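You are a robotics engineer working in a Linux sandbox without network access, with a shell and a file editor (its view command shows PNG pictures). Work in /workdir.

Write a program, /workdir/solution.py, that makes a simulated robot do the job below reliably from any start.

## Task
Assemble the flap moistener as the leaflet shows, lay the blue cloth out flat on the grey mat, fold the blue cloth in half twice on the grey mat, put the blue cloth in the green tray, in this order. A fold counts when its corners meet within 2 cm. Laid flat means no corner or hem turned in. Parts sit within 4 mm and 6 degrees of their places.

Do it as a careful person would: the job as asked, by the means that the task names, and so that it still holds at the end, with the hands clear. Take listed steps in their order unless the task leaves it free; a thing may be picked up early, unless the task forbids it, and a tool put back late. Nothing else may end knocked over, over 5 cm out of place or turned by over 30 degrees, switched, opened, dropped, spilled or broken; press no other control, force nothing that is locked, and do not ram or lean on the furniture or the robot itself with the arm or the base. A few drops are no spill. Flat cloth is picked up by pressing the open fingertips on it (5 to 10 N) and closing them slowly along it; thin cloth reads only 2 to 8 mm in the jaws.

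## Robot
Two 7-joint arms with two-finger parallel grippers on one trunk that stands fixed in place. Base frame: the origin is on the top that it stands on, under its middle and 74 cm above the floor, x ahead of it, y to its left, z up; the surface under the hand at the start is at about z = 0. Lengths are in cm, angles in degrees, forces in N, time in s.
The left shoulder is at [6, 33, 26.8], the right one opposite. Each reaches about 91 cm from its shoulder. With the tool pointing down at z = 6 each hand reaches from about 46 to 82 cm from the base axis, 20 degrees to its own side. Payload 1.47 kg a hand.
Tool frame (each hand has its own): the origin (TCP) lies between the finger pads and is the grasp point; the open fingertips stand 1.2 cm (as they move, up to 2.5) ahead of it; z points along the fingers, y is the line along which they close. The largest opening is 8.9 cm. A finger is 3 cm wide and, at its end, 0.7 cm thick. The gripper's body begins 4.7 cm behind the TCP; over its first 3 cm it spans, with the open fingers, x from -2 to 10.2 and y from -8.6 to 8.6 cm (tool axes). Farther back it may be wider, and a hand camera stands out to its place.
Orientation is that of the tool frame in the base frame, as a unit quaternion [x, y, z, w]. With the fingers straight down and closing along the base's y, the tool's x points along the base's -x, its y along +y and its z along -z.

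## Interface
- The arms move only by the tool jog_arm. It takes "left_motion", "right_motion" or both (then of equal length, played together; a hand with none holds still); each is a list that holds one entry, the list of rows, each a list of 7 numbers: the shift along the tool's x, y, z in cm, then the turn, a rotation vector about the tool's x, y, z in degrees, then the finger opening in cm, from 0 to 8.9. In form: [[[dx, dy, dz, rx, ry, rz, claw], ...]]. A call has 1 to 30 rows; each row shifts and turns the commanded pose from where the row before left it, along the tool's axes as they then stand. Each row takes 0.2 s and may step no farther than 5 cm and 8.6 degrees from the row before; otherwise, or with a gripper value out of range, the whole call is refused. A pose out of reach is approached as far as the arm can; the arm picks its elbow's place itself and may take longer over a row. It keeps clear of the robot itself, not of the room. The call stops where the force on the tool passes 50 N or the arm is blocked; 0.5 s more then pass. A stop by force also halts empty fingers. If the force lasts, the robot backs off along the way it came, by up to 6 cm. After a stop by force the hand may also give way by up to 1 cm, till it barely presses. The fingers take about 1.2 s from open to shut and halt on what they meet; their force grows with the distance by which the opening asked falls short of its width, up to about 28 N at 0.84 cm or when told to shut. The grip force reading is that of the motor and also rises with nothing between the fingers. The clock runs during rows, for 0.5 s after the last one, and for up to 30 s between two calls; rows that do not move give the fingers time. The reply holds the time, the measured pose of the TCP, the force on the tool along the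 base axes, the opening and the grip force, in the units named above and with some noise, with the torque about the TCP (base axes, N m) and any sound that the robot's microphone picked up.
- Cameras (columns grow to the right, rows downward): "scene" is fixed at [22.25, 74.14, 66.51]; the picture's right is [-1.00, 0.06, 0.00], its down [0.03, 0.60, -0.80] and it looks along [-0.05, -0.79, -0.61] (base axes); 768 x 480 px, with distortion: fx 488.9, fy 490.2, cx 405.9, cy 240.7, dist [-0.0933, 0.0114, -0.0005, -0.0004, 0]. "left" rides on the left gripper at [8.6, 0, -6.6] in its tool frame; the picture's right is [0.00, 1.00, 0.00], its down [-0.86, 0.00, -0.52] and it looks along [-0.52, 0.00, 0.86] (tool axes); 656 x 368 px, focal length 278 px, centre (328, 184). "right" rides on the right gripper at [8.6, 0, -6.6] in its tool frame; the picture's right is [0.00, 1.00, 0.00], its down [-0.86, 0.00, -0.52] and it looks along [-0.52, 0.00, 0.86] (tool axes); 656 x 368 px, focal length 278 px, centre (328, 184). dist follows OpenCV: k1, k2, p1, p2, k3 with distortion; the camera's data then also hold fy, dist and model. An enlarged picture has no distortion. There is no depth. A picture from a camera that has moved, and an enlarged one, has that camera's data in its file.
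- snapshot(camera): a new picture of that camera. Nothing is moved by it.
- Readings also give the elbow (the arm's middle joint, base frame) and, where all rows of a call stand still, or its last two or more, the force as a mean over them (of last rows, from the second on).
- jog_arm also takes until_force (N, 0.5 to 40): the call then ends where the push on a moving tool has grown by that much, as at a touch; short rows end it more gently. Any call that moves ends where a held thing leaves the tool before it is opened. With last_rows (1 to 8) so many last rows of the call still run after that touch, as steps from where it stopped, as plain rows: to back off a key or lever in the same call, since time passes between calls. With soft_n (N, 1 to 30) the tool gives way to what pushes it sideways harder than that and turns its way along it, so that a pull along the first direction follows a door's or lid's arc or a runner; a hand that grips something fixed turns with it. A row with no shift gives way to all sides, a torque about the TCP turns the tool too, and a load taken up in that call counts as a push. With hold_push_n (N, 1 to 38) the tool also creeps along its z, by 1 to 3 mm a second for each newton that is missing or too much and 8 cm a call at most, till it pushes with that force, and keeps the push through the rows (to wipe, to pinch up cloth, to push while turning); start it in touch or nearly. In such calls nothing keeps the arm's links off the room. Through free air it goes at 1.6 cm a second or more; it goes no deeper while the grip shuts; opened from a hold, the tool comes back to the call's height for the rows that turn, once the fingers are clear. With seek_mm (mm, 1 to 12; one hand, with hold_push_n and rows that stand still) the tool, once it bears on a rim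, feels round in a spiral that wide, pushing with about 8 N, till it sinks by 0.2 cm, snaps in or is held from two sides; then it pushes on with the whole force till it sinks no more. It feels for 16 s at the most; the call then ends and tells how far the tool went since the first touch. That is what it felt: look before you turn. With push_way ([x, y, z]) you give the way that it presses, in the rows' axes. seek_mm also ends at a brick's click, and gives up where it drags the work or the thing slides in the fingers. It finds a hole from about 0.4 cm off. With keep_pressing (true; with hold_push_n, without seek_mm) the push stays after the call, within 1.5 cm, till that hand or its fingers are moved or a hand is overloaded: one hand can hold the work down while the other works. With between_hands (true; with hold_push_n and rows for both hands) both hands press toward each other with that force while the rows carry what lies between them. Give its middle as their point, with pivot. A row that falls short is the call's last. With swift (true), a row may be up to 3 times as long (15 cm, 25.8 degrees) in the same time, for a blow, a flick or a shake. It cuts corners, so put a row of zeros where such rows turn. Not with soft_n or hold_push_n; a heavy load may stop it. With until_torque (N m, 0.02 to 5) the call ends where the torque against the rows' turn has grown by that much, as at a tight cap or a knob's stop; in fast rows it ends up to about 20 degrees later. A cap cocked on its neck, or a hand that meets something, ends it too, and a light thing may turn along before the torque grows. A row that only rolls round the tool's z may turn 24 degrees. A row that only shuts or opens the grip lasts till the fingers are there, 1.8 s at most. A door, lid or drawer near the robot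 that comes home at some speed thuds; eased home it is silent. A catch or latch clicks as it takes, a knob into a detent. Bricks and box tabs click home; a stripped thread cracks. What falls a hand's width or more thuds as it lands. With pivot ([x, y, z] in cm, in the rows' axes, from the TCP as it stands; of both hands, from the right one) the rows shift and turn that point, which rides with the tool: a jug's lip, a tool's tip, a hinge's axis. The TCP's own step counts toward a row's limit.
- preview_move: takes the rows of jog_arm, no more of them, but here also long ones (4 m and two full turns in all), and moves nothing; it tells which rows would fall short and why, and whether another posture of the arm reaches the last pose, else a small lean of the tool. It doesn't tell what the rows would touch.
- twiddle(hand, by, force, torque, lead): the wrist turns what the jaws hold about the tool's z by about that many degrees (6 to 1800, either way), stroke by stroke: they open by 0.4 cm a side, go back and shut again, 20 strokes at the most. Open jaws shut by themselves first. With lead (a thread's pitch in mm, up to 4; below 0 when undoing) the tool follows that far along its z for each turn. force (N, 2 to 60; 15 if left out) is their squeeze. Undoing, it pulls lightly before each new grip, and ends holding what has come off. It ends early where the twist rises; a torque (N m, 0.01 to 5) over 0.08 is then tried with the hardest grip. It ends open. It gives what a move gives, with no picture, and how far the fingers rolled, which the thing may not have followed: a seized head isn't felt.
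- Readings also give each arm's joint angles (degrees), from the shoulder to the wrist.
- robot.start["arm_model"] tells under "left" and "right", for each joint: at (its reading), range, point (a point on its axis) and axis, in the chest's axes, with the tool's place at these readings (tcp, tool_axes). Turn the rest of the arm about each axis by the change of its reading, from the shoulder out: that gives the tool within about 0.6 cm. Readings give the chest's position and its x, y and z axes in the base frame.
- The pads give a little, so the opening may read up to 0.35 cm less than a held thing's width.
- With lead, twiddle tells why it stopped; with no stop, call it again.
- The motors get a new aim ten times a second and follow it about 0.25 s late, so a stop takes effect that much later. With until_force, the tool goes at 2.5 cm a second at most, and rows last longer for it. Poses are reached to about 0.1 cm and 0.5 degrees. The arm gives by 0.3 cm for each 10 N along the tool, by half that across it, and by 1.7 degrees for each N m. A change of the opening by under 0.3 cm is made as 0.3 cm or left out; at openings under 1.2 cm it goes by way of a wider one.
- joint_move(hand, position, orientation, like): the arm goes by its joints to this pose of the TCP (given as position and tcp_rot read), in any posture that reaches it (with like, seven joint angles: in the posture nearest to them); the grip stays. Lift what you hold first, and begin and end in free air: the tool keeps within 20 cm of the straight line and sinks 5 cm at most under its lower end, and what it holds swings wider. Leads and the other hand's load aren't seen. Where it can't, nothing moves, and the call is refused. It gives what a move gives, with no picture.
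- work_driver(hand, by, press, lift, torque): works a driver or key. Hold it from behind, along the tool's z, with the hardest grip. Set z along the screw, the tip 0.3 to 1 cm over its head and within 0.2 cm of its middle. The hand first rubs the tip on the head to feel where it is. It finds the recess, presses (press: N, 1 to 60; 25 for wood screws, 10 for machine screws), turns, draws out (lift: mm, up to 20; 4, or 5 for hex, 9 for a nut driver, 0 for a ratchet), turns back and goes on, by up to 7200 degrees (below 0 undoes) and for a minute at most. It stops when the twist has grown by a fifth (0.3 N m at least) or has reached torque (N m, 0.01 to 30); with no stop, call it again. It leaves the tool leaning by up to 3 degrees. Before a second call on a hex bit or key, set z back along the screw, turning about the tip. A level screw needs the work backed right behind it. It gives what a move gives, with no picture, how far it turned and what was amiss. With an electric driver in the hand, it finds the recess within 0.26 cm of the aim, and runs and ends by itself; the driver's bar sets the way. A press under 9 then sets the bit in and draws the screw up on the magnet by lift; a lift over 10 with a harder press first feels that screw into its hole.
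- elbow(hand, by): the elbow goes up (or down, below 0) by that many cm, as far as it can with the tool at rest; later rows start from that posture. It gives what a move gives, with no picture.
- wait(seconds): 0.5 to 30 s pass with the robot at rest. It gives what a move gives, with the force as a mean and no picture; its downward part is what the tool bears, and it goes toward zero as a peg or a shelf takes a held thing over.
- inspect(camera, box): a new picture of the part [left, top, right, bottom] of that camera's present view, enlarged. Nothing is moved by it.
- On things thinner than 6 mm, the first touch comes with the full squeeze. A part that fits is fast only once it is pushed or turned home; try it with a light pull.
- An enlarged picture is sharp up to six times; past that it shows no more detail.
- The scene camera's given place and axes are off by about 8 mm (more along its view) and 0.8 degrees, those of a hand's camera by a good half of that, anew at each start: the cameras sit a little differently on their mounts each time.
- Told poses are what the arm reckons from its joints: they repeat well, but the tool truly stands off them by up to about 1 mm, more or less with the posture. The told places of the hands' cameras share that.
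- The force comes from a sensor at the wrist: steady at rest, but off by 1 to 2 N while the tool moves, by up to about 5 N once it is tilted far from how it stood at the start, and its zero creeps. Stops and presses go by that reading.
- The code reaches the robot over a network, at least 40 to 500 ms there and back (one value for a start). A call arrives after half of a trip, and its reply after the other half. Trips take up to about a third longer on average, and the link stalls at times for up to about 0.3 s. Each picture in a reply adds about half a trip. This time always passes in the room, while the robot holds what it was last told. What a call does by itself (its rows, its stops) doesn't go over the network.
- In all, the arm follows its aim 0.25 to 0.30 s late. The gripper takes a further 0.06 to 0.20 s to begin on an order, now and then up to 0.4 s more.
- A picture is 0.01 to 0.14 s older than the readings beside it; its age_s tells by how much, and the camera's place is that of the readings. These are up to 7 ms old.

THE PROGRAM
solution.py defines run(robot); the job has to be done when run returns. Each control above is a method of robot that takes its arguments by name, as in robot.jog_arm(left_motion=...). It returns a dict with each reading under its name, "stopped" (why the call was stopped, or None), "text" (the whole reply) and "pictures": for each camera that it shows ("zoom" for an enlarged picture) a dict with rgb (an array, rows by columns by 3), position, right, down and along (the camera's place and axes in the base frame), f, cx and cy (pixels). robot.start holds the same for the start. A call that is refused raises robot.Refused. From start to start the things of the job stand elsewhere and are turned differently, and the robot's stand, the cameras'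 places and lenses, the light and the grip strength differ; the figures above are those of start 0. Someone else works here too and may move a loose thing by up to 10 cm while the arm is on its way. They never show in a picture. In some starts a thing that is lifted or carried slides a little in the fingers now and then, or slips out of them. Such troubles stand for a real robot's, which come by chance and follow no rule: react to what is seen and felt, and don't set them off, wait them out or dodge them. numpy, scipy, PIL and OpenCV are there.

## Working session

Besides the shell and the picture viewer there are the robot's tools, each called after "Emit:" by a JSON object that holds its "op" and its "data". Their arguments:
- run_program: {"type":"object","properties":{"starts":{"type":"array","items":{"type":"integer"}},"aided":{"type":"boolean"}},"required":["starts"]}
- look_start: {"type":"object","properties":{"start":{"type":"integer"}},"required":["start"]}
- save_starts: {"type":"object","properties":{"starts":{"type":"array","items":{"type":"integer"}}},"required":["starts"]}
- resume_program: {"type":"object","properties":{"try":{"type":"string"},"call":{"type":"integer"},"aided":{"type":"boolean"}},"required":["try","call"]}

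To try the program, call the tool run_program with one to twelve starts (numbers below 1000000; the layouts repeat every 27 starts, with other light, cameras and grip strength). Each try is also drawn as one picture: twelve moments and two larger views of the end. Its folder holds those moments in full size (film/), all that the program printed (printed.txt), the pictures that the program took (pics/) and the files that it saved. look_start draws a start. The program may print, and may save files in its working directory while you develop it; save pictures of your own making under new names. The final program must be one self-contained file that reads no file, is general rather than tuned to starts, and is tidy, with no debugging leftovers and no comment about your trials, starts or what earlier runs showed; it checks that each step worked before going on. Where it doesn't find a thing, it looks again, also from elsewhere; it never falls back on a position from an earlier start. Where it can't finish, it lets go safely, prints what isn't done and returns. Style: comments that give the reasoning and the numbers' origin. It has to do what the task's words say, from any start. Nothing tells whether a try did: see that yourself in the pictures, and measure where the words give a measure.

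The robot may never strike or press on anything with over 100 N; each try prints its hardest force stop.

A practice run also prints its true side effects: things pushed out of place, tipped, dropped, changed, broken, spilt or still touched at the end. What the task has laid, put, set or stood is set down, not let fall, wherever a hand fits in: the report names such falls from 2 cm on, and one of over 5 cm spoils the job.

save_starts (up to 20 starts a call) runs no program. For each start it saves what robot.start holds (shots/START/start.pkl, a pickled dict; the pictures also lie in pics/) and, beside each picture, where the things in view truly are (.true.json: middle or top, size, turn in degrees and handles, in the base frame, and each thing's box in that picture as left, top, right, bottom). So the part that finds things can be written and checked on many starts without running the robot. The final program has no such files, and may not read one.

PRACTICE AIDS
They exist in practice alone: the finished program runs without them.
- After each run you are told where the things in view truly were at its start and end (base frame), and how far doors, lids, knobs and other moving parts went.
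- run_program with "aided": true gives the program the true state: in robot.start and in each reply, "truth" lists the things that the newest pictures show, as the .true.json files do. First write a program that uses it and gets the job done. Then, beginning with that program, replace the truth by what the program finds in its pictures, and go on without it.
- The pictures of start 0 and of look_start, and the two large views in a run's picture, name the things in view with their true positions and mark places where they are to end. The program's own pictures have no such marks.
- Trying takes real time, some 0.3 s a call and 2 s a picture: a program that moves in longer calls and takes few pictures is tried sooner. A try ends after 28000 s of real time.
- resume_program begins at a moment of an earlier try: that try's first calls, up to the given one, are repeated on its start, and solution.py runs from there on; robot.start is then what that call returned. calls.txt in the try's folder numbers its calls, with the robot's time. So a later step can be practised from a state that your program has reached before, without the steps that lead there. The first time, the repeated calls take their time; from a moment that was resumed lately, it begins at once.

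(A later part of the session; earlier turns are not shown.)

```bash
cd /workdir; cat src/d_camera.py src/e_room.py src/f_cloth_see.py src/g_pair.py
```

```text
# ---------------------------------------------------------------------------------------------
# Pictures
# ---------------------------------------------------------------------------------------------

class View:
    """A picture from a hand's camera.

    `mount` is the camera's error on its mount (a shift and a turn, in its own axes). All views
    of one camera share that array, so that calibrating it corrects them all.
    """

    def __init__(self, picture, arm, robot_spheres):
        self.rgb = np.asarray(picture["rgb"])
        self.hand, self.mount = arm.name, arm.mount
        self.told_p = np.array(picture["position"], float)
        told = np.array([picture["right"], picture["down"], picture["along"]], float).T
        self.told_r = Rotation.from_matrix(told).as_matrix()
        self.focal = float(picture["f"])
        self.middle = np.array([picture["cx"], picture["cy"]], float) - 0.5
        self.size = np.array(self.rgb.shape[1::-1])
        # Ratios of brightness and colour hold in any light, so all work is done on logarithms.
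        self.log = np.log(cv2.GaussianBlur(self.rgb.astype(np.float32), (0, 0), 0.6) + 12)
        self.free = np.ones(self.rgb.shape[:2], np.uint8)
        for piece in finger_outlines(arm.opening):
            self.hide(piece @ arm.r.T + arm.p)
        p, r = self.pose()
        for *centre, radius in robot_spheres:
            if (centre - p) @ r[:, 2] > radius + 4:
                self.hide(centre + (radius + 0.6) * BALL)

    def hide(self, points):
        """Mark the outline of these points as showing nothing of the top."""
        pixels = np.clip(self.project(points), -3000, 3000)
        cv2.fillConvexPoly(self.free, cv2.convexHull(np.int32(pixels)), 0)

    def pose(self, mount=None):
        mount = self.mount if mount is None else mount
        return self.told_p + self.told_r @ mount[:3], self.told_r @ from_rotvec(mount[3:])

    def project(self, points, mount=None):
        """Pixels of points in the base frame; far outside the picture for those behind it."""
        p, r = self.pose(mount)
        local = (np.asarray(points, float) - p) @ r
        return local[..., :2] / np.maximum(local[..., 2:], 1e-3) * self.focal + self.middle

    def rays(self, pixels):
        flat = (np.asarray(pixels, float) - self.middle) / self.focal
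        return np.concatenate([flat, np.ones_like(flat[..., :1])], axis=-1) @ self.pose()[1].T

    def on_level(self, pixels, z):
        """Where the rays through these pixels meet the level z."""
        p, rays = self.pose()[0], self.rays(pixels)
        return p + rays * ((z - p[2]) / np.minimum(rays[..., 2:], -1e-3))

    def sample(self, picture, pixels):
        pixels = np.clip(pixels, -9, 9000).astype(np.float32)
        return cv2.remap(picture, pixels[..., 0], pixels[..., 1], cv2.INTER_LINEAR)

    def shows(self, pixels):
        """Whether these pixels lie in the picture, with nothing of the robot before them."""
        u, v = np.moveaxis(np.clip(np.rint(pixels), -1, self.size).astype(int), -1, 0)
        inside = (u > 0) & (v > 0) & (u < self.size[0] - 1) & (v < self.size[1] - 1)
        return inside & (self.free[v * inside, u * inside] > 0)


BALL = np.array([unit(d) for d in itertools.product((-1, 0, 1), repeat=3) if any(d)])


class Chart:
    """A level grid over a square of the top, on which pictures are laid together."""

    def __init__(self, centre, half, step):
        marks = np.arange(-half, half + step / 2, step)
        self.xy = np.stack(np.meshgrid(centre[0] + marks, centre[1] + marks), axis=-1)
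        self.step = step

    def lay(self, view, picture, z):
        """A picture's values on the level z, NaN where the view does not show it."""
        pixels = view.project(np.dstack([self.xy, np.full(self.xy.shape[:2], z)]))
        values = view.sample(picture, pixels)
        values[~view.shows(pixels)] = np.nan
        return values

    def merge(self, views, cue, z):
        """The median over the views of cue(view): what stands off the level z drops out."""
        layers = np.sort([self.lay(view, cue(view), z) for view in views], axis=0)
        count = np.isfinite(layers).sum(axis=0, keepdims=True)
        low, high = (np.take_along_axis(layers, np.maximum(count - k, 0) // 2, 0) for k in (1, 0))
        return ((low + high) / 2)[0]

    def stamp(self, points, weights):
        """A kernel that sums a chart's values at these offsets with these weights."""
        cells = np.rint(np.asarray(points)[:, :2] / self.step).astype(int)
        reach = np.abs(cells).max()
        kernel = np.zeros((2 * reach + 1, 2 * reach + 1), np.float32)
        np.add.at(kernel, (cells[:, 1] + reach, cells[:, 0] + reach), weights)
        return kernel

    def peak(self, scores):
        index = np.unravel_index(np.argmax(scores), scores.shape)
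        return float(scores[index]), self.xy[index]


def gather(chart_values, kernel):
    return cv2.filter2D(np.nan_to_num(chart_values).astype(np.float32), -1, kernel,
                        borderType=cv2.BORDER_CONSTANT)


def rectangle(length, width, z, step, margin=0.0):
    """Points along the sides of a rectangle, and the outward normals there."""
    points, normals = [], []
    for normal, out, span in (((1, 0), length, width), ((0, 1), width, length)):
        along = np.arange(0, span / 2 - margin, step)
        for sign, s in itertools.product((1, -1), np.r_[-along[:0:-1], along]):
            n = sign * np.array([*normal, 0.0])
            points.append(n * out / 2 + np.cross(UP, n) * s + UP * z)
            normals.append(n)
    return np.array(points), np.array(normals)


def placed(points, pose):
    """Points of a thing's own frame in the base frame; a pose is (x, y, yaw)."""
    return points @ turn(UP, pose[2]).T + at(pose, 0)


def across_edges(view, points, tangents, reach):
    """(pixels, normals, offsets, slopes) of the colours across the edges through these points."""
    pixels = view.project(points)
    along = view.project(points + 0.05 * tangents) - pixels
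    normals = along[:, ::-1] * (-1, 1) / np.maximum(np.hypot(*along.T), 1e-9)[:, None]
    offsets = np.arange(-reach - 1, reach + 1.25, 0.5)
    colours = view.sample(view.log, pixels[:, None] + offsets[None, :, None] * normals[:, None])
    return pixels, normals, offsets[2:-2], colours[:, 4:] - colours[:, :-4]


def strongest(offsets, strength):
    """The offset of each row's peak, between the samples, and the peak's height."""
    rows, index = np.arange(len(strength)), np.argmax(strength[:, 1:-1], axis=1) + 1
    a, b, c = (strength[rows, index + k] for k in (-1, 0, 1))
    shift = np.clip((a - c) / np.minimum(2 * (a - 2 * b + c), -1e-6), -0.5, 0.5)
    return offsets[index] + 0.5 * shift, b


# ---------------------------------------------------------------------------------------------
# The room: mat, camera calibration, leaflet and wall
# ---------------------------------------------------------------------------------------------

MAT_SIZE = (46.0, 34.0)
WALL_FROM_MAT = 48.5         # the wall runs along the mat, this far from its middle
EDGE_FROM_MAT = 30.0         # and the top's front edge, on the other side
LEAFLET_SIZE = (42.0, 19.3, 26.5)


def brightness(view):
    return view.log.mean(axis=2)


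def find_mat(views):
    """(x, y, yaw) of the dark rectangle on the light top, or None."""
    chart = Chart((22, 0), 60, 0.5)
    light = chart.merge(views, lambda v: brightness(v) - np.percentile(brightness(v), 75), 0)
    dark = np.clip(-light, 0.2, 0.6) - 0.4
    rim, normals = rectangle(*MAT_SIZE, 0, 0.5)
    points = np.vstack([rim - normals * 1.2, rim + normals * 1.2])
    weights = np.repeat([2.5, -2.5], len(rim)) / len(rim)
    score, xy, yaw = max(((*chart.peak(gather(dark, chart.stamp(placed(points, (0, 0, yaw)),
                                                                weights))), yaw)
                          for yaw in range(0, 180, 3)), key=lambda found: found[0])
    return np.array([*xy, yaw]) if score > 0.5 else None


def calibrate(views, mat):
    """Fit the mat's pose and both cameras' mounts to the mat's edges in all the views.

    Returns the mat's pose and, for each hand, how far its camera's mount is still in doubt (cm).
    """
    rim, normals = rectangle(*MAT_SIZE, 0.05, 0.7, margin=1.0)
    tangents = np.cross(UP, normals)
    mounts = {view.hand: view.mount for view in views}
    slot = {hand: slice(3 + 6 * k, 9 + 6 * k) for k, hand in enumerate(mounts)}
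    state = np.concatenate([mat, *mounts.values()])
    for reach in (14, 7, 3, 2):
        seen = []
        for view in views:
            pixels, across, offsets, slopes = across_edges(
                view, placed(rim, state), placed(tangents, (0, 0, state[2])), reach)
            # Seen from above, the normals in the picture point out of the mat: dark to light.
            shift, height = strongest(offsets, slopes.min(axis=2))
            good = view.shows(pixels) & (height > 0.2)
            seen.append((view, good, (pixels + shift[:, None] * across)[good], across[good]))

        def misses(state):
            points = placed(rim, state)
            edges = [((view.project(points[good], state[slot[view.hand]]) - found) * across).sum(1)
                     for view, good, found, across in seen]
            return np.concatenate(edges + [state[3:] * 0.5])

        fit = optimize.least_squares(misses, state, loss="cauchy", f_scale=reach / 5)
        state = fit.x
        for hand, mount in mounts.items():
            mount[:] = state[slot[hand]]
    spread = np.sqrt(np.diag(np.linalg.inv(fit.jac.T @ fit.jac)))
    return state[:3], {hand: float(spread[slot[hand]][:3].max()) for hand in mounts}


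def raised_points(views):
    """Points of printed things above the top, from features matched between the views."""
    sift, matcher = cv2.SIFT_create(), cv2.BFMatcher()
    features = [sift.detectAndCompute(cv2.cvtColor(v.rgb, cv2.COLOR_RGB2GRAY), v.free)
                for v in views]
    points = []
    for (a, (keys_a, marks_a)), (b, (keys_b, marks_b)) in itertools.combinations(
            zip(views, features), 2):
        eye_a, eye_b = a.pose()[0], b.pose()[0]
        if dist(eye_a, eye_b) < 6 or min(len(keys_a), len(keys_b)) < 2:
            continue
        for best, second in matcher.knnMatch(marks_a, marks_b, k=2):
            if best.distance < 0.75 * second.distance:
                ray_a = a.rays(keys_a[best.queryIdx].pt)
                ray_b = b.rays(keys_b[best.trainIdx].pt)
                s, t = np.linalg.lstsq(np.c_[ray_a, -ray_b], eye_b - eye_a, rcond=None)[0]
                if min(s, t) > 12 and dist(eye_a + s * ray_a, eye_b + t * ray_b) < 0.25:
                    points.append(eye_a + s * ray_a)
    points = np.reshape(points, (-1, 3))
    return points[(points[:, 2] > 2) & (points[:, 2] < LEAFLET_SIZE[2] + 1)]


def find_leaflet(views):
    """The leaflet as an obstacle, from the leaning plane on which its print lies; or None."""
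    points = raised_points(views)
    points, best = points[points[:, 2] > 5], (20, None, None)
    for yaw in range(360):
        foot = points[:, :2] @ way(yaw + 90) - points[:, 2] * np.tan(np.radians(Board.LEAN))
        near = np.abs(foot[:, None] - foot[None, ::4]) < 0.5
        on = near[:, np.argmax(near.sum(axis=0))] if near.size else []
        if np.sum(on) > best[0]:
            best = (np.sum(on), yaw, (points[on, :2] @ way(yaw), np.median(foot[on])))
    if best[1] is None:
        return None
    (along, foot), (length, depth, height) = best[2], LEAFLET_SIZE
    # Whatever was not seen of its length may lie at either end.
    first, last = np.percentile(along, [1, 99])
    length += max(length - (last - first), 0)
    centre = way(best[1]) * (first + last) / 2 + way(best[1] + 90) * (foot + depth / 2)
    return Board(centre, best[1], length, depth, height)


def hide_leaflet(view, leaflet):
    """Blank the leaflet in a view: its drawings have the colours of the things themselves."""
    corners = leaflet.corners()
    corners[1::4] += leaflet.axes[:, 1] * LEAFLET_SIZE[2] * np.tan(np.radians(Board.LEAN))
    corners[3::4] = corners[1::4]
    eye, axes = view.pose()
    edges = np.vstack([np.linspace(a, b, 20) for a, b in itertools.combinations(corners, 2)])
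    ahead = edges[(edges - eye) @ axes[:, 2] > 5]
    if len(ahead) > 2:
        view.hide(ahead)


def patch(views, cue, level, z, least_area):
    """The box round the largest patch of the top where a cue passes a level, or None."""
    chart = Chart((28, 0), 72, 0.5)
    mask = np.nan_to_num(chart.merge(views, cue, z)) > level
    labels, count = ndimage.label(ndimage.binary_opening(mask, iterations=2))
    sizes = np.bincount(labels.ravel())[1:] * chart.step ** 2
    if count == 0 or sizes.max() < least_area:
        return None
    xy, size, yaw = cv2.minAreaRect(np.float32(chart.xy[labels == np.argmax(sizes) + 1]))
    return Box(xy, yaw, size[0] + 1, size[1] + 1, 2 * z)


def tint(view, red, green, blue):
    """A mix of the colours' logarithms, less that of the light top, whose tint is the light's."""
    mix = view.log @ np.float32([red, green, blue])
    light = brightness(view)
    plain = (light > np.percentile(light, 50)) & (np.ptp(view.log, axis=2) < 0.25)
    return mix - (np.median(mix[plain]) if plain.any() else 0.0)


def yellowness(view):
    return np.minimum(tint(view, 0, 1, -1), 1.2 - 2 * tint(view, 1, -1, 0))


def greenness(view):
    return np.minimum(tint(view, -1, 1, 0), tint(view, 0, 1, -1))


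def survey_pose(arm, pitch, spin):
    """A pose high over the top and in front of the mast, where nothing can stand."""
    r = hand_down(-15, pitch) @ turn(UP, -spin)
    p = np.array([30.0, 16.0, 66.0]) + 24.7 * r[:, 2]
    mirror = np.diag([1, -arm.mirror, 1])
    return mirror @ p, mirror @ r @ mirror, FULL_OPEN


def survey(rig):
    """Look all round, calibrate the cameras and note the room. Returns the mat and the views."""
    arms, views = list(rig.arms.values()), []
    rig.move_both([{arm: (at(arm.p, max(arm.p[2], 37)), arm.r, FULL_OPEN) for arm in arms}], 4.5)
    homes = {arm: arm.posture(*survey_pose(arm, 12, 0)[:2]) for arm in arms}
    for arm in sorted(arms, key=lambda a: -gap(rig.bulk(a, homes[a]), rig.bulk(rig.other(a)))):
        rig.repose(arm, homes[arm])
    for turns in (((12, 0), (12, 80), (30, 60), (42, 0), (30, -60), (12, -80)),
                  ((0, -40), (25, -100), (25, 0), (0, 40), (25, 110))):
        for pitch, spin in turns:
            rig.move_both([{arm: survey_pose(arm, pitch, spin) for arm in arms}], 4.5)
            views += [rig.look(arm) for arm in arms]
        mat = find_mat(views)
        if mat is not None:
            mat, doubt = calibrate(views, mat)
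            leaflet = find_leaflet(views)
            if leaflet is not None and max(doubt.values()) < 0.25:
                break
    else:
        raise Trouble("the mat or the leaflet is not to be seen")
    back = way(mat[2] + 90) * np.sign(way(mat[2] + 90) @ leaflet.axes[:2, 1])
    rig.obstacles.update(leaflet=leaflet, wall=Wall(mat[:2] + back * WALL_FROM_MAT, back))
    for view in views:
        hide_leaflet(view, leaflet)
    shirts = patch(views, yellowness, 0.5, 3.5, 80)
    if shirts is not None:
        rig.obstacles["shirts"] = shirts
    return mat, views


# ---------------------------------------------------------------------------------------------
# Seeing the cloth
# ---------------------------------------------------------------------------------------------

CLOTH_SIDE = 28.4        # the cloth is square; measured on it lying flat
OUTLINE_STEP = 0.2       # spacing of the points of an outline
CLOTH_BLUE = 0.8         # navy() reads about 1.4 on the cloth and under 0.3 on the mat and the top


def resample(loop, step):
    loop = np.vstack([loop, loop[:1]])
    along = np.r_[0, np.cumsum(np.linalg.norm(np.diff(loop, axis=0), axis=1))]
    marks = np.arange(0, along[-1] - step / 2, step)
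    return np.c_[np.interp(marks, along, loop[:, 0]), np.interp(marks, along, loop[:, 1])]


def area_of(loop):
    x, y = np.asarray(loop).T
    return float(x @ np.roll(y, -1) - y @ np.roll(x, -1)) / 2


def left_of(v):
    return np.stack([-v[..., 1], v[..., 0]], axis=-1)


def line_through(points):
    """(point, unit direction) of the line along these points, from the first toward the last."""
    vx, vy, x, y = cv2.fitLine(np.float32(points), cv2.DIST_L1, 0, 0.001, 0.001).ravel()
    along = np.array([vx, vy], float)
    return np.array([x, y], float), along * np.sign(along @ (points[-1] - points[0]))


def meeting(first, second):
    """Where two lines (point, direction) cross."""
    s = np.linalg.lstsq(np.c_[first[1], -second[1]], second[0] - first[0], rcond=None)[0]
    return first[0] + s[0] * first[1]


def bulge(points):
    """How far a run of points strays from the straight line between its ends."""
    return float(np.abs((points - points[0]) @ left_of(unit(points[-1] - points[0]))).max())


def depth_in(loop, xy):
    """How far a point lies inside a loop (below 0: outside)."""
    return cv2.pointPolygonTest(np.float32(loop), (float(xy[0]), float(xy[1])), True)


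class Corner:
    """A corner of an outline; `legs` are the lengths of straight outline ahead and behind.

    Where its tip is curled, `xy` is where its sides would meet and `cut` is how much is missing.
    """

    def __init__(self, loop, index):
        runs = [loop[(index + sense * np.arange(len(loop) // 2)) % len(loop)] for sense in (1, -1)]
        lines, self.xy = [line_through(run[3:17]) for run in runs], loop[index]
        for first, last, near in ((3, 17, 0.6), (22, 50, 4.5)):
            sides = [line_through(run[first:last]) for run in runs]
            if (max(bulge(run[first:last]) for run in runs) < 0.35
                    and dist(meeting(*sides), loop[index]) < near
                    and (first < 10 or (abs(sides[0][1] @ sides[1][1]) < 0.35
                                        and depth_in(loop, meeting(*sides)) < 0.3))):
                lines, self.xy = sides, meeting(*sides)
        self.index, self.ways = index, [line[1] for line in lines]
        self.cut = max(-depth_in(loop, self.xy), 0.0)
        self.inward = unit(self.ways[0] + self.ways[1])
        self.angle = float(np.degrees(np.arccos(np.clip(self.ways[0] @ self.ways[1], -1, 1))))
        self.legs = [OUTLINE_STEP * next((n for n in range(5, len(run), 3) if bulge(run[:n]) > 0.6),
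                                         len(run)) for run in runs]

    def oddness(self):
        """0 for a right angle, as one of the cloth's own corners makes; 1 when 40 degrees off."""
        return max(abs(self.angle - 90) - 8, 0) / 32


class Outline:
    """The cloth's outline on the top, anticlockwise."""

    def __init__(self, loop):
        self.loop = resample(loop if area_of(loop) > 0 else loop[::-1], OUTLINE_STEP)
        self.area, self.centre = area_of(self.loop), self.loop.mean(axis=0)
        ahead, behind = (np.roll(self.loop, k, axis=0) - self.loop for k in (-10, 10))
        angles = np.degrees(np.arctan2((left_of(ahead) * behind).sum(1), (ahead * behind).sum(1)))
        angles %= 360
        sharpest = ndimage.minimum_filter1d(angles, 17, mode="wrap")
        self.corners = []
        for index in np.flatnonzero((angles == sharpest) & (angles < 145)):
            corner = Corner(self.loop, index)
            if all(dist(corner.xy, other.xy) > 1 for other in self.corners):
                self.corners.append(corner)

    def run(self, first, last):
        """The points from one index on to another."""
        count = len(self.loop)
        return self.loop[(first + np.arange((last - first) % count + 1)) % count]

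    def depth(self, xy):
        return depth_in(self.loop, xy)

    def hems(self):
        """(doubt, corner, corner) for each stretch of the outline that may be a whole hem."""
        found = []
        for first, last in itertools.permutations(self.corners, 2):
            run = np.vstack([first.xy, self.run(first.index, last.index)[22:-22], last.xy])
            length = np.linalg.norm(np.diff(run, axis=0), axis=1).sum()
            if len(run) > 2 and 19 < dist(first.xy, last.xy) < CLOTH_SIDE + 2 and length < CLOTH_SIDE + 6:
                found.append((max(abs(length - CLOTH_SIDE) - 0.6, 0) / 4 + bulge(run) / 6
                              + (first.oddness() + last.oddness()) / 2
                              + (first.cut + last.cut) / 10, first, last))
        return sorted(found, key=lambda hem: hem[0])

    def ends(self):
        """The two points that lie farthest apart, as corners."""
        spans = np.linalg.norm(self.loop[:, None] - self.loop[None], axis=2)
        return [Corner(self.loop, index) for index in np.unravel_index(spans.argmax(), spans.shape)]

    def quad(self):
        """The four corners in which the lines along its four sides meet, anticlockwise."""
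        box = cv2.boxPoints(cv2.minAreaRect(np.float32(self.loop)))
        box = box if area_of(box) > 0 else box[::-1]
        ends = [int(np.argmin(np.linalg.norm(self.loop - corner, axis=1))) for corner in box]
        runs = [self.run(a, b) for a, b in zip(ends, np.roll(ends, -1))]
        if min(map(len, runs)) < 20:
            return np.array(box, float)
        lines = [line_through(run[len(run) // 10:-len(run) // 10]) for run in runs]
        return np.array([meeting(lines[k - 1], lines[k]) for k in range(4)])


def sides_of(quad):
    return np.linalg.norm(np.roll(quad, -1, axis=0) - quad, axis=1)


def trace_cloth(views, centre, reach, level):
    """(outline, whether all of it shows) of the largest blue patch round a point, or (None, False).

    Each place is taken from the first of the views that shows it.
    """
    chart = Chart(centre, reach, reach / 300)
    blue = chart.lay(views[0], navy(views[0]), level)
    for view in views[1:]:
        blue = np.where(np.isnan(blue), chart.lay(view, navy(view), level), blue)
    mask = cv2.morphologyEx(np.uint8(np.nan_to_num(blue) > CLOTH_BLUE), cv2.MORPH_OPEN,
                            np.ones((3, 3), np.uint8))
    contours = cv2.findContours(mask, cv2.RETR_EXTERNAL, cv2.CHAIN_APPROX_NONE)[0]
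    contour = max(contours, key=cv2.contourArea, default=None)
    if contour is None or cv2.contourArea(contour) * chart.step ** 2 < 60:
        return None, False
    columns, rows = contour[:, 0].T
    unseen = ndimage.binary_dilation(np.isnan(blue), iterations=3, border_value=1)
    loop = ndimage.gaussian_filter1d(chart.xy[rows, columns], 1.5, axis=0, mode="wrap")
    return Outline(loop), not unseen[rows, columns].any()
# ---------------------------------------------------------------------------------------------
# Fitting the arms to ways of the fingertips
# ---------------------------------------------------------------------------------------------

LEANS = [np.zeros(2)] + [size * way(angle) for size in (14, 28) for angle in range(0, 360, 45)]
LEAST_ROOM = 0.3         # no pose with less clearance is used
NO_WAY = (-99.0, None)


def tip_pose(tip, side, opening, lean=(0.0, 0.0)):
    """(position, axes, opening) with the fingertips at `tip` and the wrist leaning by `lean`.

    The height is that of their lowest edge: a pad is 3 cm wide and 0.7 cm thick.
    """
    r = from_rotvec([-lean[1], lean[0], 0.0]) @ hand_down(side)
    rise = 1.5 * abs(r[2, 0]) + (opening / 2 + 0.7) * abs(r[2, 1])
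    return np.asarray(tip, float) + UP * rise - r[:, 2] * tip_lead(opening), r, opening


class Spot:
    """Where a hand's fingertips are to be, with the heading of its camera and its opening."""

    def __init__(self, xy, z, side, opening=0.0, lean=(0.0, 0.0), rocks=(0, 10, -10, 20, -20)):
        self.tip, self.side, self.opening, self.lean = at(xy, z), side, opening, np.array(lean)
        self.key, self.rocks = tuple(np.round(np.r_[self.tip, side % 360, opening, lean], 1)), rocks

    def leans(self):
        """On the top, both fingertips have to touch: the hand may only rock along the pads."""
        return LEANS if self.tip[2] > 0 else [rock * way(self.side) for rock in self.rocks]

    def cost(self, lean):
        return np.linalg.norm(lean) / (50 if self.tip[2] > 0 else 15)

    def pose(self, lean):
        """A pad that leans touches the top with its edge, so that edge goes to the place."""
        shift = at(unit(lean), 0) * -0.8 * (self.tip[2] <= 0)
        return tip_pose(self.tip + shift, self.side, self.opening, self.lean + lean)


class Planner:
    """Fits one or two arms to a row of stations {arm: Spot}, leaning the hands only if need be."""

    def __init__(self, rig):
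        self.rig, self.known = rig, {}

    def option(self, arm, spot, lean):
        """(clearance, pose, posture, spheres) of one arm, were the other out of its way."""
        key = (arm.name, spot.key, *np.round(lean))
            rig, pose = self.rig, spot.pose(lean)
            q = arm.posture(pose[0], pose[1])
            room = rig.clearance(arm, q, spot.opening, (), rig.trunk(rig.other(arm)))
            self.known[key] = (room, pose, q, None if q is None else rig.bulk(arm, q, spot.opening))

    def fit(self, arm, spot, other=None):
        """(score, pose, posture, spheres) of the least leaning option that has room."""
        best = (-99.0, None, None, None)
        for lean in spot.leans():
            if best[0] >= 2.0 - spot.cost(lean):
                break
            room, pose, q, bulk = self.option(arm, spot, lean)
            if room > LEAST_ROOM and other is not None:
                room = min(room, gap(bulk, other) - 1.0)
            if room > LEAST_ROOM:
                score = min(room, 2.0) - spot.cost(lean) - max(abs(q[6]) - 125, 0) / 30
                best = max(best, (score, pose, q, bulk), key=lambda fit: fit[0])
        return best

    def plan(self, stations, floor=-1.0):
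        """(score, poses): the least clearance, less a little for leaning; NO_WAY under `floor`."""
        least, poses, before = 2.0, [], {}
        for station in stations:
            fits = {arm: self.fit(arm, spot) for arm, spot in station.items()}
            if min(fit[0] for fit in fits.values()) < floor:
                return NO_WAY
            if len(fits) == 2 and gap(*(fit[3] for fit in fits.values())) < 3:
                for arm in list(fits) * 2:
                    others = fits[self.rig.other(arm)][3]
                    fits[arm] = max(self.fit(arm, station[arm], others),
                                    (-98.0, *fits[arm][1:]), key=lambda fit: fit[0])
            least = min(least, *(fit[0] for fit in fits.values()))
            # The wrist cannot roll through its stop between two stations.
            if least < floor or any(abs(fits[arm][2][6] - before[arm][2][6]) > 130 for arm in before):
                return NO_WAY
            before = fits
            poses.append({arm: fit[1] for arm, fit in fits.items()})
        return least, poses

    def passable(self, poses):
        """Whether the arms keep clear on the straight ways between these stations too."""
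        rig = self.rig
        for start, end in zip(poses, poses[1:]):
            count = max(len(rig.line(start[arm], end[arm])) for arm in start) // 2 + 1
            ways = {arm: rig.line(start[arm], end[arm], count=count)[:-1] for arm in start}
            for index in range(count - 1):
                qs = {arm: arm.posture(*ways[arm][index][:2]) for arm in start}
                if any(q is None for q in qs.values()):
                    return False
                for arm, q in qs.items():
                    other = rig.other(arm)
                    spheres = rig.bulk(other, qs[other], 0) if other in qs else rig.trunk(other)
                    if rig.clearance(arm, q, ways[arm][index][2], (), spheres) < 0:
                        return False
        return True
```

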